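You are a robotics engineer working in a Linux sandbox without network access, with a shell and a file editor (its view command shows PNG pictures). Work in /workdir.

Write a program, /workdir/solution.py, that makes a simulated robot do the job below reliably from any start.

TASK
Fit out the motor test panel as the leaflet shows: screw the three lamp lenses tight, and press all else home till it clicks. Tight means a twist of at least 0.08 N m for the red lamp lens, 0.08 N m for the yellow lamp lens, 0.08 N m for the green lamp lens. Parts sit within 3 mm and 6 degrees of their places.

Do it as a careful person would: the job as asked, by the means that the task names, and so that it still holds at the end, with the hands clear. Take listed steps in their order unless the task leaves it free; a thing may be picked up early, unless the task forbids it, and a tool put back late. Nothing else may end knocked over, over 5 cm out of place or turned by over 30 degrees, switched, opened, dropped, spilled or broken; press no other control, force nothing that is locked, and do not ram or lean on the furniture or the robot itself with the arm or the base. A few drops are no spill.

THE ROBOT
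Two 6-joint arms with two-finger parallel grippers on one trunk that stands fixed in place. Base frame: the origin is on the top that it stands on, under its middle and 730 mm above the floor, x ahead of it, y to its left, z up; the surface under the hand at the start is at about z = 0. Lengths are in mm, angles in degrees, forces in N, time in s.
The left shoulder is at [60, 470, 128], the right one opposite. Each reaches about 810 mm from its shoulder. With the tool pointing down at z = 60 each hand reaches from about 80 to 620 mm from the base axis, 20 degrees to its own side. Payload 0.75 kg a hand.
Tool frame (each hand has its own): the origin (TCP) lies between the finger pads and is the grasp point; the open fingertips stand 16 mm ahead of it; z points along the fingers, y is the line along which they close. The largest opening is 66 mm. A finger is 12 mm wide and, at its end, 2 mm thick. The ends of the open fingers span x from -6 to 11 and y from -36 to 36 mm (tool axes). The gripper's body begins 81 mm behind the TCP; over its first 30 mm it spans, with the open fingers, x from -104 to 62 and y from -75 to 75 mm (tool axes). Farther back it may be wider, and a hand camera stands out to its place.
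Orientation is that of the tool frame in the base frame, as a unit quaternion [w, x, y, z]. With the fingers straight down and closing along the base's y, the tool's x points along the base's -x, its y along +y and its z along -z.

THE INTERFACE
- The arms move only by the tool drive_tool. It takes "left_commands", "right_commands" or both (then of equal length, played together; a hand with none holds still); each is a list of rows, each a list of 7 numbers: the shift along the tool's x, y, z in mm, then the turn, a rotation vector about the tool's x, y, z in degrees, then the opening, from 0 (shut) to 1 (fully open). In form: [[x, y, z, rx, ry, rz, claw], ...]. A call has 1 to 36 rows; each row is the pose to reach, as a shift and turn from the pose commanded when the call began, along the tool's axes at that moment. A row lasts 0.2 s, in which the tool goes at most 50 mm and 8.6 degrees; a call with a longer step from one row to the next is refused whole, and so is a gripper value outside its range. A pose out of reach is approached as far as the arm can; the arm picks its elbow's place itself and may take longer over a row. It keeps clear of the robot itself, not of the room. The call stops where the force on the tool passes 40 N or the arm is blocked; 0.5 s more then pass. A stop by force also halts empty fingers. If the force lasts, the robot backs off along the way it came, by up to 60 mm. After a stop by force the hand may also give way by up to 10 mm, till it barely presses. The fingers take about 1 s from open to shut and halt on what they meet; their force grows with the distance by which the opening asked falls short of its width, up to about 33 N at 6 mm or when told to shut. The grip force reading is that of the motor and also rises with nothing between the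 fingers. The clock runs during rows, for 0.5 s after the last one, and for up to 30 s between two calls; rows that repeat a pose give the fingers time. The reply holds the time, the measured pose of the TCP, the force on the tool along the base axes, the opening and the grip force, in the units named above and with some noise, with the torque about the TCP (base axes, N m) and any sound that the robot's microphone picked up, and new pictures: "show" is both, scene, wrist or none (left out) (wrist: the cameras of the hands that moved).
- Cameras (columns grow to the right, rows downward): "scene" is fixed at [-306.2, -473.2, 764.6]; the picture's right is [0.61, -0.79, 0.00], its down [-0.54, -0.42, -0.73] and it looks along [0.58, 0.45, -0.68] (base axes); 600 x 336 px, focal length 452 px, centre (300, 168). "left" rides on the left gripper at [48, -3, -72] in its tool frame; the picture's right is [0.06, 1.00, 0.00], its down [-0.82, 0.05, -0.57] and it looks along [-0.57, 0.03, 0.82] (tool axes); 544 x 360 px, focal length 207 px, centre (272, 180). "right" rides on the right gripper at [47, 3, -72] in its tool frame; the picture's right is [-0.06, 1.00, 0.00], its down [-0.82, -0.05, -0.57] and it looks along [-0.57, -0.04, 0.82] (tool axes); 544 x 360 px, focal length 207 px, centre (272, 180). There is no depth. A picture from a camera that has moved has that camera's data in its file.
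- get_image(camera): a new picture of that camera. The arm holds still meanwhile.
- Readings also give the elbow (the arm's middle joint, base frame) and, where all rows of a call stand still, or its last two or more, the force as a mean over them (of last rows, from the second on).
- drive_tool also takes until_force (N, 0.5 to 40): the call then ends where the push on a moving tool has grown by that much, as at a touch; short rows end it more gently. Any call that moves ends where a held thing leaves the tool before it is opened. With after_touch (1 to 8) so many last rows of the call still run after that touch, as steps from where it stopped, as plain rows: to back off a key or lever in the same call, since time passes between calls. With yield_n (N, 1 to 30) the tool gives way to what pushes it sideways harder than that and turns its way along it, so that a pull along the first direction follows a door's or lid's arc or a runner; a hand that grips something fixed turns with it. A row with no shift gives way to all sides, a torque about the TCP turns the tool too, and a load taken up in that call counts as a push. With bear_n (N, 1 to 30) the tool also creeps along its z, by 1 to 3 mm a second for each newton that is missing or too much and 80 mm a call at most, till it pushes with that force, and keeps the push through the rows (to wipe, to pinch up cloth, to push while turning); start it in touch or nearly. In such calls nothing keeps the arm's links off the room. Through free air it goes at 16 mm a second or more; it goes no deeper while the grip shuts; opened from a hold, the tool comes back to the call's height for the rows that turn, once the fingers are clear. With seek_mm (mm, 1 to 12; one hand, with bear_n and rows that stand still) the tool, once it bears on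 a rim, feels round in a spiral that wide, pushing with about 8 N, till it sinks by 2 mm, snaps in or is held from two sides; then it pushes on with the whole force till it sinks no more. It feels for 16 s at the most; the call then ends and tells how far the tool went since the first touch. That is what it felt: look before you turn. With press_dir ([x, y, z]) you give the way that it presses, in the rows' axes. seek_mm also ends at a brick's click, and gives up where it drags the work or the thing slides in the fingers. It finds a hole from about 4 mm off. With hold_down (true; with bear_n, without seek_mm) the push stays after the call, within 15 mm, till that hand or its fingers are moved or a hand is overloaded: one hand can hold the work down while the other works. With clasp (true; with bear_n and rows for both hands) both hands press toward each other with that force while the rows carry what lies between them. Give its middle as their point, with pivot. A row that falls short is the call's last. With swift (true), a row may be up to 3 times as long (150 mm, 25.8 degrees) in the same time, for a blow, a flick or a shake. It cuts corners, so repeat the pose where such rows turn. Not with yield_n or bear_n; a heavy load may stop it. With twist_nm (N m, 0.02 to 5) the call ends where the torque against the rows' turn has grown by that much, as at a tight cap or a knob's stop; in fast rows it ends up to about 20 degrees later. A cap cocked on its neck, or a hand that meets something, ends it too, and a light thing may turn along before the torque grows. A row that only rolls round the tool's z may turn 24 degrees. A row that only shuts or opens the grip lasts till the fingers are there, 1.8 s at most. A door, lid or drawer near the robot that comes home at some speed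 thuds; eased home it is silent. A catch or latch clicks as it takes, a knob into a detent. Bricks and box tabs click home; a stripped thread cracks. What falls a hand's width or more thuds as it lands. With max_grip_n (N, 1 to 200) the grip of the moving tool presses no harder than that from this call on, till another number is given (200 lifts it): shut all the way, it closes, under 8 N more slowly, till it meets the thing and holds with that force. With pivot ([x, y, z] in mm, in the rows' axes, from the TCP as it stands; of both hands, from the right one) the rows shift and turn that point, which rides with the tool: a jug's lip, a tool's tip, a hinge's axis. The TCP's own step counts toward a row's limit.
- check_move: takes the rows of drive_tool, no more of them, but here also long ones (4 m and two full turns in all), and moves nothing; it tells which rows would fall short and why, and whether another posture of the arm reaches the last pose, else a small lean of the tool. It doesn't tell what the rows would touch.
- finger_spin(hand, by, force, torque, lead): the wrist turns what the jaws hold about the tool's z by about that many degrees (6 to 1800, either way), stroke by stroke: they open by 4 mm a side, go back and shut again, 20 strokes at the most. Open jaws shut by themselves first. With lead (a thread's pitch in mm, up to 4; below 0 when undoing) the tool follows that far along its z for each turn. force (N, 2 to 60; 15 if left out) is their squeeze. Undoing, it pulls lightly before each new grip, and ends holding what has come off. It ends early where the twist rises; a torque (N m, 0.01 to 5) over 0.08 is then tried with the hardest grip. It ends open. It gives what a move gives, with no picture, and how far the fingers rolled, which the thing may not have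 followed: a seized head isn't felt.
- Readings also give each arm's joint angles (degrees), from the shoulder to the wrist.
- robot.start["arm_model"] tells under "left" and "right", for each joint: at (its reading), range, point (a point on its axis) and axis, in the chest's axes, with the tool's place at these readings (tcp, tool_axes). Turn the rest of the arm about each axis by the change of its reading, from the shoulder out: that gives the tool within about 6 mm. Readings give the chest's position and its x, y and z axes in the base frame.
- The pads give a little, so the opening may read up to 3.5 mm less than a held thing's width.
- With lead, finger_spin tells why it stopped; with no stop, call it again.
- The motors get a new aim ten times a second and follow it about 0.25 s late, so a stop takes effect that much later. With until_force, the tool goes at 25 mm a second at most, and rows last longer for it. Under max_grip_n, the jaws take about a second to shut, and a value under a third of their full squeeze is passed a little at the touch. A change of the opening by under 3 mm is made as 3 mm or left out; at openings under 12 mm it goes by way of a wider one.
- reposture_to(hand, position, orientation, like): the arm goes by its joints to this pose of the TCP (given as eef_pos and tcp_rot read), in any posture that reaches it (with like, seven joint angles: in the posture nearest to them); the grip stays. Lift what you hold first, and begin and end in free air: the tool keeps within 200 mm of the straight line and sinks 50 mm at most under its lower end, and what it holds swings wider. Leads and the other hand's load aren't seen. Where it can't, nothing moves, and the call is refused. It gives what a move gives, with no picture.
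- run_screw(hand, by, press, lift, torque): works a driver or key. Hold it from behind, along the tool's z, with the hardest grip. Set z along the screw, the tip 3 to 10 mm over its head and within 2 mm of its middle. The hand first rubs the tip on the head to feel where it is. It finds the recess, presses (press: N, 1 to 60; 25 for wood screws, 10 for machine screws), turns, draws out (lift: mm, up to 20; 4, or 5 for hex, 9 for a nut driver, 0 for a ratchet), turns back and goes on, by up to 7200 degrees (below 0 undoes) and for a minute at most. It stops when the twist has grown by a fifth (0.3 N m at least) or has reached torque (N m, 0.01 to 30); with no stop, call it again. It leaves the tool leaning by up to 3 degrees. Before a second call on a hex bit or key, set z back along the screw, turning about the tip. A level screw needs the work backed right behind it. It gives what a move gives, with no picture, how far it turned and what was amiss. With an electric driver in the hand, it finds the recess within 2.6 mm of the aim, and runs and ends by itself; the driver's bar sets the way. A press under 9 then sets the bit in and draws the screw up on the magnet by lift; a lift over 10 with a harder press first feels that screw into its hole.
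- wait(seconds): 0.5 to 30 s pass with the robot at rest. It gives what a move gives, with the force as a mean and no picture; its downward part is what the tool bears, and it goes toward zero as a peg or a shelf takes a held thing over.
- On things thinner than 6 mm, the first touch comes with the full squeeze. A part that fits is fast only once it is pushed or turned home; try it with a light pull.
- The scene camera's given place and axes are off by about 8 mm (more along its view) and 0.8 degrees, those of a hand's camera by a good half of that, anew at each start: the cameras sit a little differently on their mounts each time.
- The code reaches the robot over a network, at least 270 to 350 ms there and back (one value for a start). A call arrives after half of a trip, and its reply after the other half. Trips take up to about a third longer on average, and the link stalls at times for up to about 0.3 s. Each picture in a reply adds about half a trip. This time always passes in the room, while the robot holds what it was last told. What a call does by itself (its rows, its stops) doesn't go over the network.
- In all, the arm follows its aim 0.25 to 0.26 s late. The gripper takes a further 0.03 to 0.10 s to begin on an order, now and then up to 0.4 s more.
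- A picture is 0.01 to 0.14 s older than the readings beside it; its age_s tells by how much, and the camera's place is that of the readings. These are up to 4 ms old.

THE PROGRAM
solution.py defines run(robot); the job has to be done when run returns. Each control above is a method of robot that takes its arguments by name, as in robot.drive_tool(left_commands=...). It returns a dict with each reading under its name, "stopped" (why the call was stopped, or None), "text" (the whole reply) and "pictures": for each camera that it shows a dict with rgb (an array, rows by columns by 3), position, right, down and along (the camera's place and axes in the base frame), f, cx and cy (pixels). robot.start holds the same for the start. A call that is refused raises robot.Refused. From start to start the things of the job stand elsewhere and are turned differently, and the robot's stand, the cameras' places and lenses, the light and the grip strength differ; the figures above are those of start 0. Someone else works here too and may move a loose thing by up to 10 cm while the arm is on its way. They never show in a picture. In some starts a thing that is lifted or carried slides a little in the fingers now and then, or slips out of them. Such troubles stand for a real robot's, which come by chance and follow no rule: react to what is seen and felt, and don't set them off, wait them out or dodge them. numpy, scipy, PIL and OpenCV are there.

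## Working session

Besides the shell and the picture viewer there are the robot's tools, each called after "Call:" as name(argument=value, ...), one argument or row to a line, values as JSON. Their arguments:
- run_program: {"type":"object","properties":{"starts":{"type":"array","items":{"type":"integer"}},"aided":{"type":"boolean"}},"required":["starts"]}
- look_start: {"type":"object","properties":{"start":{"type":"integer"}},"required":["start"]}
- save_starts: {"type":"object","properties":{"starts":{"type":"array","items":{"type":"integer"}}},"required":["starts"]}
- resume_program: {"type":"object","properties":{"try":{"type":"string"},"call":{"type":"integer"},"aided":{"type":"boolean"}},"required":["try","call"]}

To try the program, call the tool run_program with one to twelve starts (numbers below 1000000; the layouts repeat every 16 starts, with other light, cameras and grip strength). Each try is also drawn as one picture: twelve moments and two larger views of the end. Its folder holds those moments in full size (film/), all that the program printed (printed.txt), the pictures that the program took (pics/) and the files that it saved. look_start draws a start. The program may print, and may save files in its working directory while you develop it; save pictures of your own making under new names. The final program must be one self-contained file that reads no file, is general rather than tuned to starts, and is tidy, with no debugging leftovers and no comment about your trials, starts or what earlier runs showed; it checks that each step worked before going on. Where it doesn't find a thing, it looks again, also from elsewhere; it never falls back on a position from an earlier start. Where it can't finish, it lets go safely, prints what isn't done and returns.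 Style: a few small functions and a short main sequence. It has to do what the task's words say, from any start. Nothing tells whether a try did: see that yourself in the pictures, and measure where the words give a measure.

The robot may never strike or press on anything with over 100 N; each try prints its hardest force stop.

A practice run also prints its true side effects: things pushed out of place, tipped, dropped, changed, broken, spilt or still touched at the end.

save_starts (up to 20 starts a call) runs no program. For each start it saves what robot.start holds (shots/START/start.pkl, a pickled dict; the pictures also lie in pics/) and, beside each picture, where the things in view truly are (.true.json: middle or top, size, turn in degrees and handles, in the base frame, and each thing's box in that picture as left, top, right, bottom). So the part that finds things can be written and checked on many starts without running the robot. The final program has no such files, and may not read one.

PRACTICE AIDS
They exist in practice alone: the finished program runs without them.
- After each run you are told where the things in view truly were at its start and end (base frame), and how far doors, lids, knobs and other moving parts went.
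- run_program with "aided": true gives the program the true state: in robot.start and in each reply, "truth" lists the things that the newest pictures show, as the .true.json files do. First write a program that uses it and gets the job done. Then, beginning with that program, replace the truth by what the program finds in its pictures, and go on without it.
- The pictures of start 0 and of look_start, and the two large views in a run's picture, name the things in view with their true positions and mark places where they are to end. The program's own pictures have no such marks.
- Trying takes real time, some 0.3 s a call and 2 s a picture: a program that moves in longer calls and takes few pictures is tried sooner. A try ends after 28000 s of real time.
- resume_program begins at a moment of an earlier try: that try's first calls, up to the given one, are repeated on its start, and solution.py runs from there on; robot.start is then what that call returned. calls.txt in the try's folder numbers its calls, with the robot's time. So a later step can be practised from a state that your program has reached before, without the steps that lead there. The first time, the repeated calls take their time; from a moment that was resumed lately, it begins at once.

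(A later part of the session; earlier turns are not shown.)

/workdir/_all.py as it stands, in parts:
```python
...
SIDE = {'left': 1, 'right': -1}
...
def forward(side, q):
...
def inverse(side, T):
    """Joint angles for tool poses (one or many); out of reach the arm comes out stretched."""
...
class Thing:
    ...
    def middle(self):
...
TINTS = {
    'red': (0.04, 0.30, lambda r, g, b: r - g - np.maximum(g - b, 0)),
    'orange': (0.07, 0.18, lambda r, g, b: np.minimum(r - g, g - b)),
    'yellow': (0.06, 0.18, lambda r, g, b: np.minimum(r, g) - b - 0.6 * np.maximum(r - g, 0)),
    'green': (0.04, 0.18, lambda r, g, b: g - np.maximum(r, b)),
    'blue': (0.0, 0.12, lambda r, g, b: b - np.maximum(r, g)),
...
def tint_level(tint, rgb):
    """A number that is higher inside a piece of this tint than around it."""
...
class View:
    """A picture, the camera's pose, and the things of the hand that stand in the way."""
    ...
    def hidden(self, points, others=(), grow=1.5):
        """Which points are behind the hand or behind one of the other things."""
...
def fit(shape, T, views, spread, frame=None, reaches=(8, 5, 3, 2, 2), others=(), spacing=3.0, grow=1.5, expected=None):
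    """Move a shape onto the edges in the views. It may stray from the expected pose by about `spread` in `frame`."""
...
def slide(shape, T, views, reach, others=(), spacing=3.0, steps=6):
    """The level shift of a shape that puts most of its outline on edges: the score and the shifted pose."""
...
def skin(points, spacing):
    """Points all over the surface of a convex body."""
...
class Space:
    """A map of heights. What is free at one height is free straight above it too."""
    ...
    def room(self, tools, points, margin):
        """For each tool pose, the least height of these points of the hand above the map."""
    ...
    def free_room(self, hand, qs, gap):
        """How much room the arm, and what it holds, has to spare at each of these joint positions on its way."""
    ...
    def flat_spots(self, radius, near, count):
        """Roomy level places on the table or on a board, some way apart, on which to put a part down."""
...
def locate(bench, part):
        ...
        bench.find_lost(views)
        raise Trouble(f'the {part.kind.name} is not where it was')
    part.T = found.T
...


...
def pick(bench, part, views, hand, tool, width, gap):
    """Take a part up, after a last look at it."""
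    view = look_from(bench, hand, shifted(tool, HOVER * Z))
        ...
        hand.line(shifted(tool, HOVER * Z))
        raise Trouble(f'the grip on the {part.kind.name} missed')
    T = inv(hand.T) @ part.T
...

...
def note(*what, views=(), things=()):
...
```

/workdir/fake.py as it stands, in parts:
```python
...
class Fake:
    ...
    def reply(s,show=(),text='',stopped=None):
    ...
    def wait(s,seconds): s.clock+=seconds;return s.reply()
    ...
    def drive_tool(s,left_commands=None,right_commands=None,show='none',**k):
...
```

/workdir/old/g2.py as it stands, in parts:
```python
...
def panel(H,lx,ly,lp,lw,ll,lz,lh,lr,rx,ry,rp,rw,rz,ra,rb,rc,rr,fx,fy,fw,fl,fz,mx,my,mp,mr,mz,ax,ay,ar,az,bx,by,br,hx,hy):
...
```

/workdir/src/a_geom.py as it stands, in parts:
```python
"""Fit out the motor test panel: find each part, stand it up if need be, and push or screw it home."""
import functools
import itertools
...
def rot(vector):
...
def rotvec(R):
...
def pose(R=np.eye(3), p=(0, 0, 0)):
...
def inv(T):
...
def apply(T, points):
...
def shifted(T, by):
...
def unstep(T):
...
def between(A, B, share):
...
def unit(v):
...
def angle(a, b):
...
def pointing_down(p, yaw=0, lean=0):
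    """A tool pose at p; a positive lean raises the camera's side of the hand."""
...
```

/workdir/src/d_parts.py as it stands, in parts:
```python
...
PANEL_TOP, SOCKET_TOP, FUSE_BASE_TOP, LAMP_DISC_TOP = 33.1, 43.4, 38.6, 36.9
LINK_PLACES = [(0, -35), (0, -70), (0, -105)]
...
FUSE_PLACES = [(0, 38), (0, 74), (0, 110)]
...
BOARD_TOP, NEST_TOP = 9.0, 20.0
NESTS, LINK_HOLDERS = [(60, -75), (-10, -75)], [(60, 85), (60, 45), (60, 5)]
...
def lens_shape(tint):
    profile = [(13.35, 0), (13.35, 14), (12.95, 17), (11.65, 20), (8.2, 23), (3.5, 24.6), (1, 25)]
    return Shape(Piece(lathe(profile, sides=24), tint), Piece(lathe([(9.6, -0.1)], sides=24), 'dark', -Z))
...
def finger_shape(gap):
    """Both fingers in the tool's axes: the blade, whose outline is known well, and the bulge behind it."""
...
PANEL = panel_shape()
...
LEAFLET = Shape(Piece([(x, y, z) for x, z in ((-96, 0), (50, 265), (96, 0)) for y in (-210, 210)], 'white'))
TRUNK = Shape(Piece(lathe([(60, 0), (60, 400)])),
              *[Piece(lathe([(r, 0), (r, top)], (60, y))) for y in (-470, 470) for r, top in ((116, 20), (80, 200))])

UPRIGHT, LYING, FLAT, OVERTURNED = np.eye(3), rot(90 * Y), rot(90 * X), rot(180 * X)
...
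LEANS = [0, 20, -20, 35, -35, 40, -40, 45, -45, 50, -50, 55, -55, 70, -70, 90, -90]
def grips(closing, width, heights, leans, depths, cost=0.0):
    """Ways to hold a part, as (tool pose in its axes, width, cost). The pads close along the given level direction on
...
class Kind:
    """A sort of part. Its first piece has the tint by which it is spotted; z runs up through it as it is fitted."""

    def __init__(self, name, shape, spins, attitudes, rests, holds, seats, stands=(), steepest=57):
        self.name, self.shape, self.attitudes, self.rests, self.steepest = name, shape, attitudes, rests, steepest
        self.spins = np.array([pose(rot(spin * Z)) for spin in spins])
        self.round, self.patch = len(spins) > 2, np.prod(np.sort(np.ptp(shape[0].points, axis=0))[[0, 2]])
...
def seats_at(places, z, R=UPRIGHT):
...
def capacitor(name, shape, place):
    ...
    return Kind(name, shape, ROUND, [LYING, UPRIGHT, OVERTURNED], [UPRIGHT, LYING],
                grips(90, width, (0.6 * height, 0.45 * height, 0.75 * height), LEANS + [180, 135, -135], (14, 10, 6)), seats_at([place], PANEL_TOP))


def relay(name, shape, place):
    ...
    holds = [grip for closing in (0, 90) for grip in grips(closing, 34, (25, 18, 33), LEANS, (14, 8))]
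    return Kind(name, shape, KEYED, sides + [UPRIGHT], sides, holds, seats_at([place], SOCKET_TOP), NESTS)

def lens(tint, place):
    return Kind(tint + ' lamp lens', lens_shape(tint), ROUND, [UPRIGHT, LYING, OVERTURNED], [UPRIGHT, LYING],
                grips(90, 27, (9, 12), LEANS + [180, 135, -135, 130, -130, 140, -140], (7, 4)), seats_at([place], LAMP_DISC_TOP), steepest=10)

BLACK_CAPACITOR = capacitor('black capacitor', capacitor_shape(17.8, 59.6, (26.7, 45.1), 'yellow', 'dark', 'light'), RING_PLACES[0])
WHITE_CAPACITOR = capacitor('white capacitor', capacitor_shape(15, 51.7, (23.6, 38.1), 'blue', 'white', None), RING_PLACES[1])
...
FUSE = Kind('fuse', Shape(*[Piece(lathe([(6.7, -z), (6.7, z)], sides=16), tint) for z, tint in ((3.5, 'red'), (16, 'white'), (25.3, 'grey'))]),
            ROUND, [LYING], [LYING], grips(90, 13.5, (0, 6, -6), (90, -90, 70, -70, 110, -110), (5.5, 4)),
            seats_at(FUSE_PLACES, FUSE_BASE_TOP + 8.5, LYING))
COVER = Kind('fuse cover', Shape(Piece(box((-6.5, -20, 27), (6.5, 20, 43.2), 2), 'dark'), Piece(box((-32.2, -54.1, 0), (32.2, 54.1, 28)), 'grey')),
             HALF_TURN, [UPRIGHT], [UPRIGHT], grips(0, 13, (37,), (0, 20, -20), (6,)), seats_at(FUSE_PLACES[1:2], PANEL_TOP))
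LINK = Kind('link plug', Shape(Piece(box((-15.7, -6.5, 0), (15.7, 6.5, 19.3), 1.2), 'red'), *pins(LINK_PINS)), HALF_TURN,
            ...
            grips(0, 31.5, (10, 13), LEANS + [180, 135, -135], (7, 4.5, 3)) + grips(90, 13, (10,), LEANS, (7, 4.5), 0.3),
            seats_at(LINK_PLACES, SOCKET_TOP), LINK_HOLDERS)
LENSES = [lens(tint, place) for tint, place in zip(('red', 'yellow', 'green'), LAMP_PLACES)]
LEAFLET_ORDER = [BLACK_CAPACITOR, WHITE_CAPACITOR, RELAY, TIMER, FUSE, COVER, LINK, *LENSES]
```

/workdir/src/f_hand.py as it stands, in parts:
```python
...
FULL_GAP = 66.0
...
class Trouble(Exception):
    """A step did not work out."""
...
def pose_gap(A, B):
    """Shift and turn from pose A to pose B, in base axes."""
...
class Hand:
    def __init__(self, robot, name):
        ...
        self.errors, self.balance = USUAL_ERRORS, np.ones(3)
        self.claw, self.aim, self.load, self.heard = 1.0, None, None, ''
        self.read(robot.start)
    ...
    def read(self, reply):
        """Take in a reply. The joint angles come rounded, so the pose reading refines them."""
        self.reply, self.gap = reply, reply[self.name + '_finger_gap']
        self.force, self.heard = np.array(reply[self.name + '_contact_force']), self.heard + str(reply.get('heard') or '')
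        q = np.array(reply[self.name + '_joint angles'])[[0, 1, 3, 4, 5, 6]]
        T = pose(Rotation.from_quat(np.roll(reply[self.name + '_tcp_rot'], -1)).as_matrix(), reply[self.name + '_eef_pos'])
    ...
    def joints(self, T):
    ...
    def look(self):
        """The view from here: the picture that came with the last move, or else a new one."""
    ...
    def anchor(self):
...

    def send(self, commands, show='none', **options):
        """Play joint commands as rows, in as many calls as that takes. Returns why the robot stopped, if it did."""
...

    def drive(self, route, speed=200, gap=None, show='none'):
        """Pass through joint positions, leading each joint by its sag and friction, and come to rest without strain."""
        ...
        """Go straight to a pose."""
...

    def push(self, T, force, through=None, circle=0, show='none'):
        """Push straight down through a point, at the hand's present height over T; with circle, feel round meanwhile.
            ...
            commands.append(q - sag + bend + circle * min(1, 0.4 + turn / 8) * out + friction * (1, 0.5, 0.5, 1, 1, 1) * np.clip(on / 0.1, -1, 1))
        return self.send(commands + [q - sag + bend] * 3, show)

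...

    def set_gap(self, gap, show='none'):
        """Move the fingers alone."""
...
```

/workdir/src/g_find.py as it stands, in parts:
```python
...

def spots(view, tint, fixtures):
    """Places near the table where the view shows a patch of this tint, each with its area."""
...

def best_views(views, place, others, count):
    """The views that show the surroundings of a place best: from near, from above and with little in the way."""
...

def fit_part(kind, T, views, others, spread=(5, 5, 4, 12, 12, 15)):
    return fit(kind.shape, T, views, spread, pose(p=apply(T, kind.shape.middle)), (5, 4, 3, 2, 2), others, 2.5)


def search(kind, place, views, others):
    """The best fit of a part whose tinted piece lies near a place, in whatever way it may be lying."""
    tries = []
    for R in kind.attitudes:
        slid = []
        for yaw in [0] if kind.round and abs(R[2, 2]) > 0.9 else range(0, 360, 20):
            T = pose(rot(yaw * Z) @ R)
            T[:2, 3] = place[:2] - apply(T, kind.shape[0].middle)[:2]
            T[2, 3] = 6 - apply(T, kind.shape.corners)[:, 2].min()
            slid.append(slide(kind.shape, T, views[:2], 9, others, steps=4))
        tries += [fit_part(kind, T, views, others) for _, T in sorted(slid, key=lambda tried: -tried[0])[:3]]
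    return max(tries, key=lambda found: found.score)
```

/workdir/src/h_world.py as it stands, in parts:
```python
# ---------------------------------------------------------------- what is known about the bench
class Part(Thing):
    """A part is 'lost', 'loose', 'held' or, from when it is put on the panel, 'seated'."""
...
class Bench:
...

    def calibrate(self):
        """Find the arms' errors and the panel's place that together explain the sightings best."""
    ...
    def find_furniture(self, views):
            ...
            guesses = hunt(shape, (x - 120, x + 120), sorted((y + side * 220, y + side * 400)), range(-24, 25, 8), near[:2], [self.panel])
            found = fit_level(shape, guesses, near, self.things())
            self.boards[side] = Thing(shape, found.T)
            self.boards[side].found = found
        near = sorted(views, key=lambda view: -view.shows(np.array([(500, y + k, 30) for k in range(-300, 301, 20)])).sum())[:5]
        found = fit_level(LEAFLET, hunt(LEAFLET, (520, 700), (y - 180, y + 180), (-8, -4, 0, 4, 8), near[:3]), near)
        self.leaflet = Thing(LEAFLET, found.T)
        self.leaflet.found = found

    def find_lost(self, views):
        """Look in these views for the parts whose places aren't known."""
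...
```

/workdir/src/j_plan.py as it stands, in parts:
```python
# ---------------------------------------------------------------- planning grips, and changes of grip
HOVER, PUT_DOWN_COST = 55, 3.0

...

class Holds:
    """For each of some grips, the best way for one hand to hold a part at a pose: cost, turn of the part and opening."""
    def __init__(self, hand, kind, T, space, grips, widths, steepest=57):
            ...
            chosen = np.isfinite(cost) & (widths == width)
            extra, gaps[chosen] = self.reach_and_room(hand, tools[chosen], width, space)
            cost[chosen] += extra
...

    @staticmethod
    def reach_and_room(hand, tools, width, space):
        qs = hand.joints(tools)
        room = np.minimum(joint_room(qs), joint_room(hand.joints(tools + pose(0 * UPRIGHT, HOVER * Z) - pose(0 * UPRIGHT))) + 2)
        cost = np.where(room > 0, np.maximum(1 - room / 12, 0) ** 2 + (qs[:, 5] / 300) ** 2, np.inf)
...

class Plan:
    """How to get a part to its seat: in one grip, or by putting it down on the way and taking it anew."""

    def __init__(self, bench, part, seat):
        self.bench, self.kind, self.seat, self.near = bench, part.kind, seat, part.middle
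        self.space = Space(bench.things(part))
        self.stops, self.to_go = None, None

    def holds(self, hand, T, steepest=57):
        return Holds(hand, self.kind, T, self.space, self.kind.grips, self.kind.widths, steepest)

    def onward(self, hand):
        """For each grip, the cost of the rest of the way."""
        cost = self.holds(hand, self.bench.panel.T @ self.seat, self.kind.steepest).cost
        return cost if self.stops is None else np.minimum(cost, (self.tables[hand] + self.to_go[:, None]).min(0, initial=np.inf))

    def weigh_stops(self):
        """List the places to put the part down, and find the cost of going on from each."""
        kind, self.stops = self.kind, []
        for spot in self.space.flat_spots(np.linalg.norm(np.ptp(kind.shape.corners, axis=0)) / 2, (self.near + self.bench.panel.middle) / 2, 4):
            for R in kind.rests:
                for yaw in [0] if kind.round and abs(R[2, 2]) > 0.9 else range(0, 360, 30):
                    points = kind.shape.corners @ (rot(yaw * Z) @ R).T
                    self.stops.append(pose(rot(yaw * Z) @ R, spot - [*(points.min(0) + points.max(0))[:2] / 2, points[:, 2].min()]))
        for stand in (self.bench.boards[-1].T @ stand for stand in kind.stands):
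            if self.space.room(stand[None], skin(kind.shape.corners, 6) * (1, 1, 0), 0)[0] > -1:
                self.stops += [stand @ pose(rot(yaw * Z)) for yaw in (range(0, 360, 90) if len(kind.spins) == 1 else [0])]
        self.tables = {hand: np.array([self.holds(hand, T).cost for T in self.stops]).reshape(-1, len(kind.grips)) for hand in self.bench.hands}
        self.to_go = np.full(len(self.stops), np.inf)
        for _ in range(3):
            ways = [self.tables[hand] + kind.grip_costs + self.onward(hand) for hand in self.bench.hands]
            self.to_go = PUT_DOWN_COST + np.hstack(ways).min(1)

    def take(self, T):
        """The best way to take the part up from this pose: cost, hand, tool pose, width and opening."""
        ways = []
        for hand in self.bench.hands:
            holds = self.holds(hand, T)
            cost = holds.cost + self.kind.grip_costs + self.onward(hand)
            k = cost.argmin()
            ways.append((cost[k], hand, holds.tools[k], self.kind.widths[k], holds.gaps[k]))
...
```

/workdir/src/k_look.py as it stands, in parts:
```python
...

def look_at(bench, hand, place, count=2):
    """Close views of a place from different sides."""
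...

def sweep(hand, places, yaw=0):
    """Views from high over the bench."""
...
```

```bash
cd /workdir; cp -r src old/src_008; python3 - <<'E'
import re
def sub(f,a,b):
    s=open(f).read();assert s.count(a)==1,(f,a,s.count(a));open(f,'w').write(s.replace(a,b))
f='src/d_parts.py'
sub(f,"profile = [(13.35, 0), (13.35, 14), (12.95, 17), (11.65, 20), (8.2, 23), (3.5, 24.6), (1, 25)]","profile = [(12.5, 0), (13.4, 16.7), (12.9, 19), (11.6, 21.1), (9.45, 22.9), (6.7, 24.3), (3.5, 25.1), (0.7, 25.4)]")
sub(f,"for r, top in ((116, 20), (80, 200))])","for r, top in ((116, 20), (106, 142), (78, 200))])")
sub(f,"""    def __init__(self, name, shape, spins, attitudes, rests, holds, seats, stands=(), steepest=57):
        self.name, self.shape, self.attitudes, self.rests, self.steepest = name, shape, attitudes, rests, steepest
""","""    def __init__(self, name, shape, spins, attitudes, rests, holds, seats, entry, stands=()):
        self.name, self.shape, self.attitudes, self.rests, self.entry = name, shape, attitudes, rests, entry
""")
sub(f,'''    """A sort of part. Its first piece has the tint by which it is spotted; z runs up through it as it is fitted."""
''','''    """A sort of part. Its first piece has the tint by which it is spotted. It may be found in any of the attitudes, and
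    put down in the rests or on the stands. Its entry is how high over its seat it is when it first meets the socket."""
''')
sub(f,"""                grips(90, width, (0.6 * height, 0.45 * height, 0.75 * height), LEANS + [180, 135, -135], (14, 10, 6)), seats_at([place], PANEL_TOP))""",
"""                grips(90, width, (0.6 * height, 0.45 * height, 0.75 * height), LEANS + [180, 135, -135], (14, 10, 6)),
                seats_at([place], PANEL_TOP), 8.7)""")
sub(f,"seats_at([place], SOCKET_TOP), NESTS)","seats_at([place], SOCKET_TOP), 9, NESTS)")
sub(f,"grips(90, 27, (9, 12), LEANS + [180, 135, -135, 130, -130, 140, -140], (7, 4)), seats_at([place], LAMP_DISC_TOP), steepest=10)","grips(90, 27, (12, 15, 9), LEANS + [180, 135, -135, 130, -130, 140, -140], (8, 5)), seats_at([place], LAMP_DISC_TOP), 5.8)")
sub(f,"seats_at(FUSE_PLACES, FUSE_BASE_TOP + 8.5, LYING))","seats_at(FUSE_PLACES, FUSE_BASE_TOP + 9.7, LYING), 8.5)")
sub(f,"seats_at(FUSE_PLACES[1:2], PANEL_TOP))","seats_at(FUSE_PLACES[1:2], PANEL_TOP), 5.5)")
sub(f,"seats_at(LINK_PLACES, SOCKET_TOP), LINK_HOLDERS)","seats_at(LINK_PLACES, SOCKET_TOP), 9)")

f='src/f_hand.py'
sub(f,"""        self.claw, self.aim, self.load, self.heard = 1.0, None, None, ''""","""        self.claw, self.aim, self.load, self.clicked = 1.0, None, None, False""")
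sub(f,"""        self.force, self.heard = np.array(reply[self.name + '_contact_force']), self.heard + str(reply.get('heard') or '')
""","""        self.force = np.array(reply[self.name + '_contact_force'])
        self.clicked |= any(sound in str(reply.get('heard')) for sound in ('snap', 'click'))
""")
s=open(f).read()
a=s.index("    def send(self");b=s.index("    def drive(self")
s=s[:a]+'''    def play(self, poses, show='none', **options):
        """Command poses as rows, in as many calls as that takes. Returns why the robot stopped, if it did."""
        while poses:
            rows = [[*unstep(inv(self.aim) @ T).tolist(), self.claw] for T in poses[:36]]
            count = next((k for k, row in enumerate(rows) if np.linalg.norm(row[3:6]) > 155), len(rows))
            count = count if count == len(poses) else max(1, min(count, len(poses) - 5))
            self.aim, poses = poses[count - 1], poses[count:]
            self.read(self.robot.drive_tool(**{self.name + '_commands': rows[:count]}, show='none' if poses else show, **options))
            if self.reply['stopped']:
                self.aim = forward(self.side, self.q)
                return self.reply['stopped']
            if 'out of reach' in self.reply['text']:
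                self.aim = None
                return 'a pose is out of reach'

    def send(self, commands, show='none'):
        """Play joint commands, with rows between them where they lie too far apart."""
        if self.aim is None:
            self.anchor()
        poses = []
        for last, T in itertools.pairwise([self.aim, *forward(self.side, np.array(commands))]):
            gap = pose_gap(last, T)
            count = int(max(np.linalg.norm(gap[:3]) / 49, np.linalg.norm(gap[3:]) / 8.4)) + 1
            poses += [between(last, T, (k + 1) / count) for k in range(count)]
        return self.play(poses, show)

    def roll(self, by, stride, **options):
        """Turn the hand about its own axis, clockwise as seen from behind, by a stride a row."""
        angles = np.linspace(0, by, int(abs(by) / stride) + 2)[1:]
        return self.play([self.aim @ pose(rot(turn * Z)) for turn in angles], **options)

'''+s[b:]
a=s.index("    def set_gap(self")
s=s[:a]+'''    def set_gap(self, gap, squeeze=200):
        """Move the fingers alone."""
        self.claw = float(np.clip(gap / FULL_GAP, 0, 1))
        self.read(self.robot.drive_tool(**{self.name + '_commands': [[0, 0, 0, 0, 0, 0, self.claw]] * 2}, max_grip_n=squeeze))

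    def holds(self, width):
        """Whether the shut fingers stand as far apart as on a thing of this width."""
        return width - 5 < self.gap < width + 3


'''
s=s.replace("def push(self, T, force, through=None, circle=0, show='none'):","def push(self, T, force, through=None, circle=0):").replace("return self.send(commands + [q - sag + bend] * 3, show)","return self.send(commands + [q - sag + bend] * 3)")
open(f,'w').write(s)

f='src/g_find.py'
s=open(f).read()
a=s.index("def spots(");b=s.index("def best_views(")
s=s[:a]+'''def spots(view, tint, height):
    """Places at this height where the view shows a patch of a tint, each with its area."""
    level = tint_level(tint, cv2.blur(view.rgb, (2, 2)) * view.balance)
    _, _, stats, middles = cv2.connectedComponentsWithStats((level > (0.45 if tint in TINTS else 0.4)).astype(np.uint8))
    rays = np.c_[(middles[1:] - 0.5 - view.centre) / view.f, np.ones(len(middles) - 1)] @ view.T[:3, :3].T
    depth = (height - view.T[2, 3]) / np.minimum(rays[:, 2], -1e-3)
    areas = stats[1:, cv2.CC_STAT_AREA] * (depth / view.f) ** 2
    good = (areas > 25) & (areas < 4500) & (unit(rays)[:, 2] < -0.55)
    return (view.T[:3, 3] + rays * depth[:, None])[good], areas[good]


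'''+s[b:]
a=s.index("def fit_part(")
s=s[:a]+'''def fit_part(kind, T, views, others, spread=(5, 5, 4, 12, 12, 15)):
    return fit(kind.shape, T, views, spread, pose(p=apply(T, kind.shape.middle)), (5, 4, 3, 2, 2), others, 2.5)


def search(kind, place, floor, views, others):
    """The best fit of a part whose tinted piece lies near a place, in whatever way it may be lying."""
    tries = []
    for R in kind.attitudes:
        slid = []
        for yaw in [0] if kind.round and abs(R[2, 2]) > 0.9 else range(0, 360, 20):
            T = pose(rot(yaw * Z) @ R)
            T[2, 3] = floor - apply(T, kind.shape.corners)[:, 2].min()
            tinted, ray = apply(T, kind.shape[0].middle), place - views[0].T[:3, 3]
            T[:2, 3] = (place + ray * (tinted[2] - place[2]) / ray[2] - tinted)[:2]
            slid.append(slide(kind.shape, T, views[:2], 9, others, steps=4))
        tries += [fit_part(kind, T, views, others) for _, T in sorted(slid, key=lambda tried: -tried[0])[:3]]
    return max(tries, key=lambda found: found.score)


def rested(shape, T):
    """A fitted pose, lifted out of the table or a board if it came out a little too low."""
    lowest = apply(T, shape.corners)[:, 2].min()
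    return shifted(T, ((BOARD_TOP if 6 < lowest < BOARD_TOP else max(lowest, 0)) - lowest) * Z)


'''
open(f,'w').write(s)

f='src/h_world.py'
s=open(f).read()
a=s.index("class Part(");b=s.index("    def calibrate(")
s=s[:a]+'''STATES = ['lost', 'loose', 'held', 'placed', 'home']


class Part(Thing):
    def __init__(self, kind):
        super().__init__(kind.shape, None)
        self.kind, self.state, self.setbacks = kind, 'lost', 0


class Bench:
    def __init__(self, robot):
        self.hands = [Hand(robot, name) for name in SIDE]
        self.parts = [Part(kind) for kind in LEAFLET_ORDER for _ in kind.seats]
        self.trunk, self.panel, self.leaflet, self.boards = Thing(TRUNK, np.eye(4)), None, None, {}
        self.sightings, self.ruled_out = [], []

    def fixtures(self):
        return [thing for thing in (self.trunk, self.panel, self.leaflet, *self.boards.values()) if thing]

    def standing(self, *apart):
        return [part for part in self.parts if part.state not in ('lost', 'held') and part not in apart]

    def things(self, *apart):
        return self.fixtures() + self.standing(*apart)

    def floor(self, place):
        """Roughly how high the surface under a place is."""
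        return PANEL_TOP + 4 if (abs(apply(inv(self.panel.T), place)[:2]) < PANEL[0].points.max(0)[:2]).all() else 6

    def sight(self, view, found):
        """Note how the panel looked from a camera, and so learn how far the arms' readings are off."""
        if found.match < 0.6 or found.count < 120:
            return False
        self.panel = self.panel or Thing(PANEL, levelled(found.T))
        doubt = 2 * np.linalg.inv(found.known + np.eye(6) * 1e-3) + np.diag([0.2] * 3 + [0.06] * 3) ** 2
        self.sightings.append((view.hand, view.q, self.panel, inv(found.T) @ view.T, np.linalg.cholesky(np.linalg.inv(doubt)).T))
        self.calibrate()
        return True

    def move_panel(self, T):
        """The panel has been shifted, and with it all that is on it."""
        for part in self.parts:
            if part.state in ('placed', 'home'):
                part.T = T @ inv(self.panel.T) @ part.T
        self.panel = Thing(PANEL, T)

'''+s[b:]
s=s.replace("""            found = fit_level(shape, guesses, near, self.things())
            self.boards[side] = Thing(shape, found.T)
            self.boards[side].found = found
""","""            self.boards[side] = Thing(shape, fit_level(shape, guesses, near, self.things()).T)
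""").replace("""        found = fit_level(LEAFLET, hunt(LEAFLET, (520, 700), (y - 180, y + 180), (-8, -4, 0, 4, 8), near[:3]), near)
        self.leaflet = Thing(LEAFLET, found.T)
        self.leaflet.found = found
""","""        guesses = hunt(LEAFLET, (520, 700), (y - 180, y + 180), (-8, -4, 0, 4, 8), near[:3])
        self.leaflet = Thing(LEAFLET, fit_level(LEAFLET, guesses, near).T)
""")
a=s.index("    def find_lost(")
s=s[:a]+'''    def patches(self, views, tint, floors):
        """Patches of a tint that nothing known accounts for, the nearest seen first: place, area and floor under it."""
        found = []
        for view, floor in itertools.product(views, floors):
            places, areas = spots(view, tint, floor + 14)
            free = ~view.hidden(places + 6 * Z, self.fixtures()) & ~view.hidden(places - 8 * Z, self.standing(), 3)
            found += [(np.linalg.norm(view.T[:3, 3] - place), place, area, floor)
                      for place, area in zip(places[free], areas[free]) if self.floor(place) == floor]
        return [patch[1:] for patch in sorted(found, key=lambda patch: patch[0])]

    def find_lost(self, views, floors=(6,)):
        """Look in these views for the parts whose places aren't known, and believe the clearest finds first."""
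        lost = [part for part in self.parts if part.state == 'lost']
        for tint in TINTS.keys() | {'dark'}:
            kinds, finds = {part.kind for part in lost if part.shape[0].tint == tint}, []
            for place, area, floor in self.patches(views, tint, floors) if kinds else []:
                near = best_views(views, place, self.fixtures(), 4)
                if near and all(np.linalg.norm(place - tried) > 12 + 12 * (found.match > 0.6) for found, _, tried in finds):
                    finds += sorted([(search(kind, place, floor, near, self.things()), kind, place) for kind in kinds if 0.15 < area / kind.patch < 2.5],
                                    key=lambda find: -find[0].score)[:1]
            for found, kind, _ in sorted(finds, key=lambda find: -find[0].match):
                part = next((part for part in lost if part.kind is kind and part.state == 'lost'), None)
                taken = [other.middle for other in self.standing()] + [place for sort, place in self.ruled_out if sort is kind]
                note('   find', kind.name, found.match, found.count, apply(found.T, kind.shape.middle), angle(found.T[:3, 2], Z))
                if part and found.match > 0.42 and all(np.linalg.norm(apply(found.T, kind.shape.middle) - place) > 12 for place in taken):
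                    part.T, part.state = rested(kind.shape, found.T), 'loose'


'''
s=s.replace("for tint in TINTS.keys() | {'dark'}:","for tint in [*TINTS, 'dark']:")
open(f,'w').write(s)

f='src/j_plan.py'
s=open(f).read()
s=s.replace("HOVER, PUT_DOWN_COST = 55, 3.0","HOVER, STEEPEST, PUT_DOWN_COST = 55, 57, 3.0")
s=s.replace("steepest=57):\n        tools","steepest=STEEPEST):\n        tools")
a=s.index("    @staticmethod");b=s.index("class Plan:")
body=s[a:b]
s=s[:a].rstrip()+"\n\n\n"+s[b:]
s=s.replace("self.reach_and_room(","reach_and_room(")
fn='\n'.join(l[4:] if l.startswith('    ') else l for l in body.split('\n')[1:])
fn=fn.replace("def reach_and_room(hand, tools, width, space):\n",'def reach_and_room(hand, tools, width, space):\n    """The cost of coming down from above to each tool pose round a thing of this width, and how far to open for it."""\n')
s=s.replace("class Holds:",fn+"class Holds:")
a=s.index("class Plan:")
s=s[:a]+'''class Plan:
    """How to get a part to its seat: in one grip, or by putting it down on the way and taking it anew.
    With no seat, the part is only to be put down elsewhere."""

    def __init__(self, bench, part, seat, *apart):
        self.bench, self.part, self.kind, self.seat = bench, part, part.kind, seat
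        self.space = Space(bench.things(part, *apart))
        self.stops, self.to_go = None, None

    def holds(self, hand, T):
        return Holds(hand, self.kind, T, self.space, self.kind.grips, self.kind.widths)

    def onward(self, hand):
        """For each grip, the cost of the rest of the way."""
        cost = np.full(len(self.kind.grips), np.inf) if self.seat is None else self.holds(hand, self.bench.panel.T @ self.seat).cost
        return cost if self.stops is None else np.minimum(cost, (self.tables[hand] + self.to_go[:, None]).min(0, initial=np.inf))

    def weigh_stops(self):
        """List the places to put the part down, and find the cost of going on from each."""
        kind, self.stops = self.kind, []
        space = Space(self.bench.things() + [self.part]) if self.seat is None else self.space
        for spot in space.flat_spots(np.linalg.norm(np.ptp(kind.shape.corners, axis=0)) / 2, (self.part.middle + self.bench.panel.middle) / 2, 5):
            for R in kind.rests:
                for yaw in [0] if kind.round and abs(R[2, 2]) > 0.9 else range(0, 360, 30):
                    points = kind.shape.corners @ (rot(yaw * Z) @ R).T
                    self.stops.append(pose(rot(yaw * Z) @ R, spot - [*(points.min(0) + points.max(0))[:2] / 2, points[:, 2].min()]))
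        for stand in (self.bench.boards[-1].T @ stand for stand in kind.stands):
            if space.room(stand[None], skin(kind.shape.corners, 6) * (1, 1, 0), 0)[0] > -1:
                self.stops += [stand @ pose(rot(yaw * Z)) for yaw in range(0, 360, 90)]
        self.tables = {hand: np.array([self.holds(hand, T).cost for T in self.stops]).reshape(-1, len(kind.grips)) for hand in self.bench.hands}
        self.to_go = np.full(len(self.stops), PUT_DOWN_COST if self.seat is None else np.inf)
        for _ in range(0 if self.seat is None else 3):
            ways = [self.tables[hand] + kind.grip_costs + self.onward(hand) for hand in self.bench.hands]
            self.to_go = PUT_DOWN_COST + np.hstack(ways).min(1)

    def take(self):
        """The best way to take the part up: cost, hand, tool pose, width and opening."""
        ways = []
        for hand in self.bench.hands:
            holds = self.holds(hand, self.part.T)
            cost = holds.cost + self.kind.grip_costs + np.minimum(self.onward(hand), np.inf if self.stops is None else 40)
            k = cost.argmin()
            ways.append((cost[k], hand, holds.tools[k], self.kind.widths[k], holds.gaps[k]))
        best = min(ways, key=lambda way: way[0])
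        if best[0] > PUT_DOWN_COST + 1 and self.stops is None:
            self.weigh_stops()
            return self.take()
        return best

    def put(self, hand):
        """The best place for the part as it truly lies in the hand: cost, whether it is the seat, tool pose and opening."""
        def way(T, to_go):
            holds = Holds(hand, self.kind, T, self.space, inv(hand.load.T)[None], np.array([hand.load.width]), STEEPEST + 6)
            return holds.cost[0] + to_go, to_go == 0, holds.tools[0], holds.gaps[0]
        ways = [] if self.seat is None else [way(self.bench.panel.T @ self.seat, 0)]
        if not ways or np.isinf(ways[0][0]):
            if self.stops is None:
                self.weigh_stops()
            ways += [way(T, min(to_go, 50)) for T, to_go in zip(self.stops, self.to_go)]
            ways.append((100, False, squarely(self.kind, self.part.T) @ inv(hand.load.T) if False else hand.load.taken_at, hand.load.width + 8))
        return min(ways, key=lambda way: way[0])


'''
s=s.replace("squarely(self.kind, self.part.T) @ inv(hand.load.T) if False else hand.load.taken_at","self.part.T @ inv(hand.load.T)")
open(f,'w').write(s)

f='src/k_look.py'
s=open(f).read()
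a=s.index("def look_at(");b=s.index("def sweep(")
s=s[:a]+'''def look_at(bench, place, distance=85, count=2):
    """Views of a place from different sides, by the hand that is nearer to it if that can."""
    hands = sorted(bench.hands, key=lambda hand: hand.side * (40 - place[1]))
    for hand, farther in itertools.product(hands, (0, 45)):
        tools, qs = viewpoints(bench, hand, place, distance + farther)
        if len(tools) >= 2 * count:
            break
    else:
        return []
    sights, views = unit((tools @ hand.mount)[:, :3, 3] - place), []
    cost = 150 * (1 + tools[:, 2, 2]) + 150 * np.maximum(0.85 - sights[:, 2], 0) + bench.chance.uniform(0, 12, len(tools))
    for _ in range(count):
        k = np.argmin(cost + np.abs(qs - hand.q).max(1) / 3)
        views.append(look_from(bench, hand, tools[k]))
        cost = cost + 4 * np.maximum(34 - angle(sights, sights[k]), 0)
    return views


def sight_panel(bench, view, reach=0):
    """Use a view of the panel to refine what is known about the arms."""
    guess = slide(PANEL, bench.panel.T, [view], reach, spacing=6)[1] if reach else bench.panel.T
    return bench.sight(view, fit_panel(view, [guess], bench.standing()))


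def check_panel(bench, view):
    """Make sure that the panel is where it was, and follow it if it is not."""
    found, (x, y) = fit_panel(view, [bench.panel.T], bench.standing()), bench.panel.T[:2, 3]
    place = apply(inv(bench.panel.T), view.hand.T[:3, 3] * (1, 1, 0) + SOCKET_TOP * Z)
    note('panel', found.match, found.count, apply(found.T, place) - apply(bench.panel.T, place))
    if found.match < 0.35 < found.count / 400:
        found = fit_panel(view, hunt(PANEL, (x - 120, x + 120), (y - 120, y + 120), rotvec(bench.panel.T)[2] + np.arange(-8, 9, 4), [view]))
    if found.match > 0.65 and np.linalg.norm((apply(found.T, place) - apply(bench.panel.T, place))[:2]) > 3:
        note('PANEL MOVED', unstep(found.T), unstep(bench.panel.T))
        bench.move_panel(fit_level(PANEL, [levelled(found.T)], [view]).T)
        raise Trouble('the panel has moved')
    bench.sight(view, found)


'''+s[b:]
s=s.rstrip()+'''
    note('survey', [part.kind.name for part in bench.parts if part.state == 'lost'], [unstep(thing.T) for thing in bench.fixtures()[1:]])


def seek(bench, part):
    """Look for a lost part where it was last, then farther and farther from there."""
    side = 1 if part.kind in (BLACK_CAPACITOR, WHITE_CAPACITOR, FUSE, COVER) else -1
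    last = (bench.boards[side] if part.T is None else part).middle * (1, 1, 0) + 20 * Z
    places = sorted(np.array(list(itertools.product((150, 310, 470), range(-640, 641, 160), [20.0]))), key=lambda place: np.linalg.norm(place - last))
    views = []
    for place in [last] + places:
        views += look_at(bench, place, 160)
        bench.find_lost(views[-4:], (6, PANEL_TOP + 4) if part.T is not None else (6,))
        note('seek', part.kind.name, place, part.state)
        if part.state != 'lost':
            return
    bench.ruled_out = []
    raise Trouble(f'the {part.kind.name} is nowhere to be seen')


'''
open(f,'w').write(s)
sub('src/h_world.py',"self.sightings, self.ruled_out = [], []","self.sightings, self.ruled_out, self.chance = [], [], np.random.default_rng(0)")
E
cat > src/l_handle.py <<'E'
# ---------------------------------------------------------------- taking up and putting down
class Load(Thing):
    """A part in the fingers: its pose in the tool's axes, and the pictures that show it lying so."""

    def __init__(self, part, T, width):
        super().__init__(part.shape, T)
        self.part, self.width, self.views = part, width, []


def miss(bench, part, views):
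    """A part is not where it was taken to be; it may show elsewhere in the same views."""
    part.state = 'lost'
    bench.find_lost(views)
    raise Trouble(f'the {part.kind.name} is not where it was')


def locate(bench, part):
    """Look closely at a part and at its neighbours."""
    views, others = look_at(bench, part.middle), bench.things(part)
    found = fit_part(part.kind, part.T, views, others)
    if views:
        found = max(found, search(part.kind, apply(part.T, part.shape[0].middle), bench.floor(part.middle), views, others), key=lambda found: found.score)
    note('locate', part.kind.name, found.match, found.count, apply(found.T, part.shape.middle), angle(found.T[:3, 2], Z), apply(found.T, part.shape.middle) - part.middle, views=views, things=[Thing(part.shape, found.T)])
    if found.match < 0.45:
        bench.ruled_out.append((part.kind, part.middle))
        miss(bench, part, views)
    part.T = rested(part.shape, found.T)
    for other in bench.standing(part):
        if other.state == 'loose' and np.linalg.norm(other.middle - part.middle) < 110:
            found = fit_part(other.kind, other.T, views, bench.things(other), (4, 4, 1.5, 5, 5, 10))
            other.T = rested(other.shape, found.T) if found.match > 0.6 and found.count > 60 else other.T


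def look_in_hand(hand, view):
    """Fit the held part to a view from the hand's own camera. Earlier views count too, unless it has slid since."""
    load = hand.load
    if not hand.holds(load.width):
        raise Trouble(f'the {load.part.kind.name} is not held as it was')
    new = View(view.picture, hand.mount, [Thing(finger_shape(round(load.width)), np.eye(4))], hand.balance)

    def fitted(T, views, spread=(3, 0.7, 3, 2, 6, 2), reaches=(10, 7, 5, 3, 2, 2)):
        return fit(load.shape, T, views, spread, pose(p=(0, 0, 8)), reaches, spacing=4, grow=1)

    slides = [pose(p=(x, 0, z + 10)) @ pose(rot(turn * Y)) @ pose(p=-10 * Z) for x, z, turn in itertools.product((-5, 5), (-5, 5), (-18, 0, 18))]
    slid = max((fitted(T @ load.T, [new]) for T in [np.eye(4)] + slides), key=lambda found: found.score)
    kept = fitted(load.T, load.views + [new])
    stays = fitted(kept.T, [new], [0.01] * 6, [2])
    note('in hand', kept.match, stays.match, stays.count, slid.match, slid.count, unstep(kept.T @ inv(load.T)), unstep(slid.T @ inv(load.T)), views=[new], things=[Thing(load.shape, kept.T)])
    if slid.match > stays.match + 0.15 and slid.score > stays.score:
        note('SLID', views=[new], things=[Thing(load.shape, slid.T)])
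        load.T, load.views = slid.T, [new]
    else:
        load.T, load.views = kept.T, load.views[-2:] + [new]
    view.in_hand.append(Thing(load.shape, view.T @ inv(hand.mount) @ load.T))


def pick(bench, part, hand, tool, width, gap):
    """Take a part up, after a last look at it."""
    view = look_from(bench, hand, shifted(tool, HOVER * Z))
    last = fit_part(part.kind, part.T, [view], bench.things(part), (2, 2, 1, 3, 3, 5))
    moved = apply(last.T, part.shape.middle) - part.middle
    note('last look', last.match, last.count, moved, views=[view], things=[Thing(part.shape, last.T)])
    if last.count > 20 and last.match < 0.3:
        miss(bench, part, [view])
    part.T, tool = last.T, shifted(tool, moved * (1, 1, 0.5))
    if np.linalg.norm(moved) > 4:
        raise Trouble(f'the {part.kind.name} has moved')
    hand.line(shifted(tool, 22 * Z), gap=gap)
    hand.line(tool, 60)
    hand.settle(tool, 1.3)
    note('at grip', pose_gap(tool, hand.T), hand.force)
    hand.set_gap(0)
    note('shut', hand.gap, width, pose_gap(tool, hand.T), hand.force)
    if not hand.holds(width):
        raise Trouble(f'the grip on the {part.kind.name} missed')
    T = inv(hand.T) @ part.T
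    hand.load, part.state = Load(part, shifted(T, -apply(T, part.shape.middle)[1] * Y), width), 'held'
    hand.line(shifted(hand.T, HOVER * Z), show='wrist')
    look_in_hand(hand, hand.look())


def let_go(hand, gap, state):
    """Open the fingers, and take them off the part."""
    part = hand.load.part
    part.T, part.state, hand.load = hand.T @ hand.load.T, state, None
    hand.set_gap(gap)
    hand.line(shifted(hand.T, HOVER * Z))


def put_down(hand, tool, gap):
    hand.line(shifted(tool, 11 * Z))
    hand.settle(shifted(tool, 11 * Z), 1.3)
    hand.line(shifted(tool, -1 * Z), 25)
    hand.push(tool, 2)
    hand.push(tool, 0)
    note('put down', pose_gap(tool, hand.T), hand.force)
    let_go(hand, gap, 'loose')


E
cat > src/m_seat.py <<'E'
# ---------------------------------------------------------------- pushing and screwing home
PUSHES = (10, 14, 18, 22, 27, 32)
TIGHT, TURNING_SQUEEZE = 0.15, 12


def push_till_click(hand, tool, through):
    for force in PUSHES:
        if hand.clicked or hand.push(tool, force, through):
            break
        note('push', force, pose_gap(tool, hand.T), hand.force)
    hand.push(tool, 0)


def insert(hand, tool, gap):
    """Lower the held part onto its seat, feel for the way in, and push till it clicks."""
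    part, through = hand.load.part, apply(tool, hand.load.T[:3, 3])
    above, hand.clicked = shifted(tool, (part.kind.entry + 4) * Z), False
    hand.line(above)
    hand.settle(above, 0.7)
    note('above', pose_gap(tool, hand.T), hand.force)
    hand.line(shifted(above, -8 * Z), 15)
    for circle in (0, 1.5, 3, 4.5):
        hand.push(tool, 5, through, circle)
        note('feel', circle, pose_gap(tool, hand.T), hand.force)
        if hand.clicked or part.kind in LENSES or hand.T[2, 3] < tool[2, 3] + part.kind.entry - 2.5:
            break
    else:
        raise Trouble(f'the {part.kind.name} does not go in')
    if part.kind in LENSES:
        hand.push(tool, 0)
    else:
        push_till_click(hand, tool, through)
    let_go(hand, gap, 'home' if hand.clicked and part.kind not in LENSES else 'placed')


def height_over_seat(bench, part, seat, views):
    """How far a part stands proud of its seat. One that does not stand straight over it is loose again."""
    T, others = bench.panel.T @ seat, bench.things(part)
    found = max((fit_part(part.kind, shifted(T, z * Z), views, others, (2, 2, 4, 4, 4, 4)) for z in (0, part.kind.entry)), key=lambda found: found.score)
    off, tilt = found.T[:3, 3] - T[:3, 3], angle(found.T[:3, 2], T[:3, 2])
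    note('over seat', found.match, found.count, off, tilt, views=views, things=[Thing(part.shape, found.T)])
    if found.match < 0.3 or np.linalg.norm(off[:2]) > 4 or tilt > 12 or off[2] > part.kind.entry + 3:
        part.T, part.state = found.T, 'loose'
        raise Trouble(f'the {part.kind.name} is not in its socket')
    part.T = shifted(T, off[2] * Z)
    return off[2]


def easiest(bench, part, tools, width):
    """The hand and the one of these tool poses that is easiest to come down to, with the opening for it."""
    ways = [(cost + 4 * (1 + tool[2, 2]), hand, tool, gap) for hand in bench.hands
            for tool, cost, gap in zip(tools, *reach_and_room(hand, np.array(tools), width, Space(bench.things(part))))]
    cost, *way = min(ways, key=lambda way: way[0])
    if np.isinf(cost):
        raise Trouble(f'no hand gets at the {part.kind.name}')
    return way


def press_home(bench, part, seat):
    """Press a part that stands in its socket with both fingertips, till it clicks."""
    before = height_over_seat(bench, part, seat, look_at(bench, part.middle))
    corners = apply(part.T, part.shape.corners)
    top, across = np.r_[part.middle[:2], corners[:, 2].max()], 90 * (np.ptp(corners[:, 0]) > np.ptp(corners[:, 1]) + 8)
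    turns = [pointing_down((0, 0, 0), rotvec(bench.panel.T)[2] + across + yaw, lean) for yaw in (0, 180) for lean in (0, 12, -12, 25, -25)]
    hand, tool, _ = easiest(bench, part, [shifted(T, top - apply(T, (3.5, 0, 16))) for T in turns], 8)
    travel(bench, hand, shifted(tool, HOVER * Z), 18)
    hand.line(shifted(tool, 8 * Z))
    hand.settle(shifted(tool, 8 * Z), 1)
    hand.line(shifted(tool, -3 * Z), 20)
    hand.clicked = False
    push_till_click(hand, tool, top)
    hand.line(shifted(hand.T, HOVER * Z))
    if not hand.clicked and min(before, height_over_seat(bench, part, seat, look_at(bench, part.middle))) > 1.5:
        part.state = 'loose'
        raise Trouble(f'the {part.kind.name} does not click home')
    part.T, part.state = bench.panel.T @ seat, 'home'


def turn_till_tight(hand, tool, gap):
    """Turn a lens stroke by stroke, in a grip that slips before the thread can strip. Returns whether it came tight."""
    for _ in range(9):
        hand.set_gap(0, TURNING_SQUEEZE)
        if not hand.holds(LENSES[0].widths[0]):
            return False
        hand.push(tool, 4)
        stopped = hand.roll(310, 11, twist_nm=TIGHT)
        note('stroke', stopped, hand.q[5], pose_gap(tool, hand.T)[:3], hand.force, hand.reply[hand.name + '_torque'][2], (inverse(hand.side, hand.aim) - hand.q)[5], hand.gap)
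        if stopped:
            tight_test(hand, tool)
        turned = tool @ pose(rot(-hand.side * (hand.q - hand.joints(tool))[5] * Z))
        hand.push(turned, 0)
        hand.set_gap(gap)
        if stopped:
            return True
        hand.roll(-310, 23)
        hand.settle(tool, 1.2, 2)
    return False


def screw_home(bench, part, seat):
    """Screw a lens that stands on its neck down till it is tight, with the hand's own axis on the lamp's."""
    place = (bench.panel.T @ seat)[:3, 3] + 22 * Z
    hand, tool, gap = easiest(bench, part, [pointing_down(place, yaw) for yaw in range(0, 360, 90)], part.kind.widths[0])
    tool = tool @ pose(rot((-155 + hand.side * hand.joints(tool)[5]) * Z))
    height_over_seat(bench, part, seat, [look_from(bench, hand, shifted(tool, HOVER * Z))])
    hand.line(shifted(tool, 25 * Z), gap=gap)
    hand.line(tool, 60)
    hand.settle(tool, 0.9)
    tight = turn_till_tight(hand, tool, gap)
    hand.line(shifted(hand.T, HOVER * Z))
    if height_over_seat(bench, part, seat, look_at(bench, part.middle)) > 3 or not tight:
        raise Trouble(f'the {part.kind.name} has not come down tight')
    part.state = 'home'


E
cat > src/n_main.py <<'E'
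# ---------------------------------------------------------------- the job
def take_up(bench, part, seat):
    """Get a loose part into a hand; if it is hemmed in, move a neighbour away instead."""
    locate(bench, part)
    cost, *way = Plan(bench, part, seat).take()
    note('take', cost, way[0].name, way[1][:3, 3], angle(way[1][:3, 2], -Z), way[2], way[3])
    if np.isfinite(cost):
        return pick(bench, part, *way)
    for other in sorted(bench.standing(part), key=lambda other: np.linalg.norm(other.middle - part.middle))[:3]:
        if other.state == 'loose' and np.isfinite(Plan(bench, part, seat, other).take()[0]):
            locate(bench, other)
            cost, *way = Plan(bench, other, None).take()
            if np.isfinite(cost):
                note('MOVE NEIGHBOUR', other.kind.name)
                pick(bench, other, *way)
                return deliver(bench, other, None)
    raise Trouble(f'there is no way to grip the {part.kind.name}')


def deliver(bench, part, seat):
    """Take a held part to its seat, or else to a place from which a better grip can be had."""
    hand = next(hand for hand in bench.hands if hand.load)
    cost, to_seat, tool, gap = Plan(bench, part, seat).put(hand)
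    note('deliver', cost, to_seat, tool[:3, 3], angle(tool[:3, 2], -Z), gap)
    goal = inv(bench.panel.T) @ tool @ hand.load.T
    travel(bench, hand, shifted(tool, HOVER * Z), show='wrist')
    view = hand.look()
    look_in_hand(hand, view)
    if to_seat:
        check_panel(bench, view)
    now = bench.panel.T @ goal @ inv(hand.load.T)
    if np.linalg.norm(pose_gap(tool, now)) > 9:
        raise Trouble(f'the {part.kind.name} has slid in the fingers')
    (insert if to_seat else put_down)(hand, now, gap)


def recover(bench):
    """After a setback: see what the hands still hold, and lift them out of what they are among."""
    for hand in bench.hands:
        hand.read(hand.robot.wait(seconds=0.5))
        if hand.load and hand.gap < min(hand.load.width - 5, 9):
            hand.load.part.T, hand.load.part.state, hand.load = hand.T @ hand.load.T, 'lost', None
        elif hand.load and not hand.holds(hand.load.width):
            hand.load.width = hand.gap + 1
        if not hand.load and not hand.claw:
            hand.set_gap(max(hand.gap + 10, 24))
        if Space(bench.things()).free_room(hand, hand.q[None], hand.gap)[0] < 10:
            with contextlib.suppress(Trouble):
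                hand.line(shifted(hand.T, HOVER * Z), 60)


def next_part(bench, kind, seat):
    """The part to go on with: one that is in a hand or on the panel, or else the one of this kind that lies best."""
    def rank(part):
        return -STATES.index(part.state), part.setbacks, min(Plan(bench, part, seat).take()[0], 20) if part.state == 'loose' else 0
    parts = [part for part in bench.parts if part.state == 'held'] or [part for part in bench.parts if part.kind is kind and part.state != 'home']
    return min(parts, key=rank) if len(parts) > 1 else parts[0]


def fit_out(bench, kind, seat):
    """Get a part of this kind home in a seat, through changes of grip and setbacks."""
    steps = {'lost': seek, 'loose': take_up, 'held': deliver, 'placed': screw_home if kind in LENSES else press_home}
    for _ in range(22):
        part = next_part(bench, kind, seat)
        fresh_start = part.state == 'held' and (part.kind is not kind or part.setbacks % 4 == 3)
        try:
            steps[part.state](bench, part, None if fresh_start else seat)
            part.setbacks += fresh_start
        except Trouble as trouble:
            print(f'{trouble}; trying again')
            note('TROUBLE', trouble)
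            part.setbacks += 1
            recover(bench)
        if part.state == 'home':
            note('HOME', kind.name)
            part.T = bench.panel.T @ seat
            return
    raise Trouble(f'giving up on the {kind.name}')


def hands_off(bench):
    """Put down what is still held, and leave both hands open and clear."""
    for hand in bench.hands:
        for _ in range(3):
            try:
                recover(bench)
                if hand.load:
                    deliver(bench, hand.load.part, None)
                park(bench, hand)
                break
            except (Trouble, hand.robot.Refused) as trouble:
                print(trouble)


def run(robot):
    bench = Bench(robot)
    to_do = [(kind, seat) for kind in LEAFLET_ORDER for seat in kind.seats]
    try:
        survey(bench)
        while to_do:
            fit_out(bench, *to_do[0])
            to_do.pop(0)
    except (Trouble, robot.Refused) as trouble:
        print(trouble)
    hands_off(bench)
    print('Not done: ' + ', '.join(kind.name for kind, _ in to_do) if to_do else 'All parts are home and the lenses are tight.')
E
sed -i 's/^import functools/import contextlib\nimport functools/' src/a_geom.py
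sed -i 's/^def seek(bench, part):/def seek(bench, part, seat):/' src/k_look.py; cat src/j_plan.py | head -50
```

```text
# ---------------------------------------------------------------- planning grips, and changes of grip
HOVER, STEEPEST, PUT_DOWN_COST = 55, 57, 3.0


def squarely(kind, T):
    """A round part's pose, turned about its own axis so that its y axis is level."""
    if not kind.round or abs(T[2, 2]) > 0.995:
        return T
    y = unit(np.cross(Z, T[:3, 2]))
    return pose(np.c_[np.cross(y, T[:3, 2]), y, T[:3, 2]], T[:3, 3])


def reach_and_room(hand, tools, width, space):
    """The cost of coming down from above to each tool pose round a thing of this width, and how far to open for it."""
    qs = hand.joints(tools)
    room = np.minimum(joint_room(qs), joint_room(hand.joints(tools + pose(0 * UPRIGHT, HOVER * Z) - pose(0 * UPRIGHT))) + 2)
    cost = np.where(room > 0, np.maximum(1 - room / 12, 0) ** 2 + (qs[:, 5] / 300) ** 2, np.inf)
    gaps = np.full(len(tools), width + 16.0)
    for points, margin, least in ((both_fingers(FINGERTIP, width + 6), 0, 0.8), (np.vstack([both_fingers(FINGER, width + 6), PALM]), 1, 4)):
        left = np.isfinite(cost)
        room = space.room(tools[left], points, margin) - least
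        cost[left] += np.where(room > 0, 0.6 * np.maximum(1 - room / (2.5 + 4 * margin), 0), np.inf)
    left = np.flatnonzero(np.isfinite(cost))
    wide = space.room(tools[left], both_fingers(np.vstack([FINGERTIP, FINGER]), width + 16), 0) > 0.8
    roomy = np.minimum(space.room(tools[left], both_fingers(FINGERTIP, width + 12), 1), space.room(tools[left], PALM, 2) - 4) > 0.8
    cost[left] += 0.5 * ~wide + 0.4 * ~roomy + np.where(space.arm_room(hand, qs[left]) > 0, 0, np.inf)
    gaps[left[~wide]] = width + 7
    return cost, gaps


class Holds:
    """For each of some grips, the best way for one hand to hold a part at a pose: cost, turn of the part and opening."""

    def __init__(self, hand, kind, T, space, grips, widths, steepest=STEEPEST):
        tools = squarely(kind, T) @ kind.spins[:, None] @ grips
        lean, slant = np.degrees([np.arccos(np.clip(-tools[..., 2, 2], -1, 1)), np.arcsin(np.minimum(abs(tools[..., 2, 1]), 1))])
        cost = np.where((lean < steepest) & (slant < (8 if kind.round and abs(T[2, 2]) < 0.5 else 28)), 0.5 * (lean / 45) ** 2 + 0.5 * (slant / 15) ** 2, np.inf)
        gaps = np.zeros(cost.shape) + widths
        for width in set(widths):
            chosen = np.isfinite(cost) & (widths == width)
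            extra, gaps[chosen] = reach_and_room(hand, tools[chosen], width, space)
            cost[chosen] += extra
        best = cost.argmin(0), np.arange(len(grips))
        self.hand, self.cost, self.tools, self.gaps = hand, cost[best], tools[best], gaps[best]


class Plan:
    """How to get a part to its seat: in one grip, or by putting it down on the way and taking it anew.
    With no seat, the part is only to be put down elsewhere."""
```

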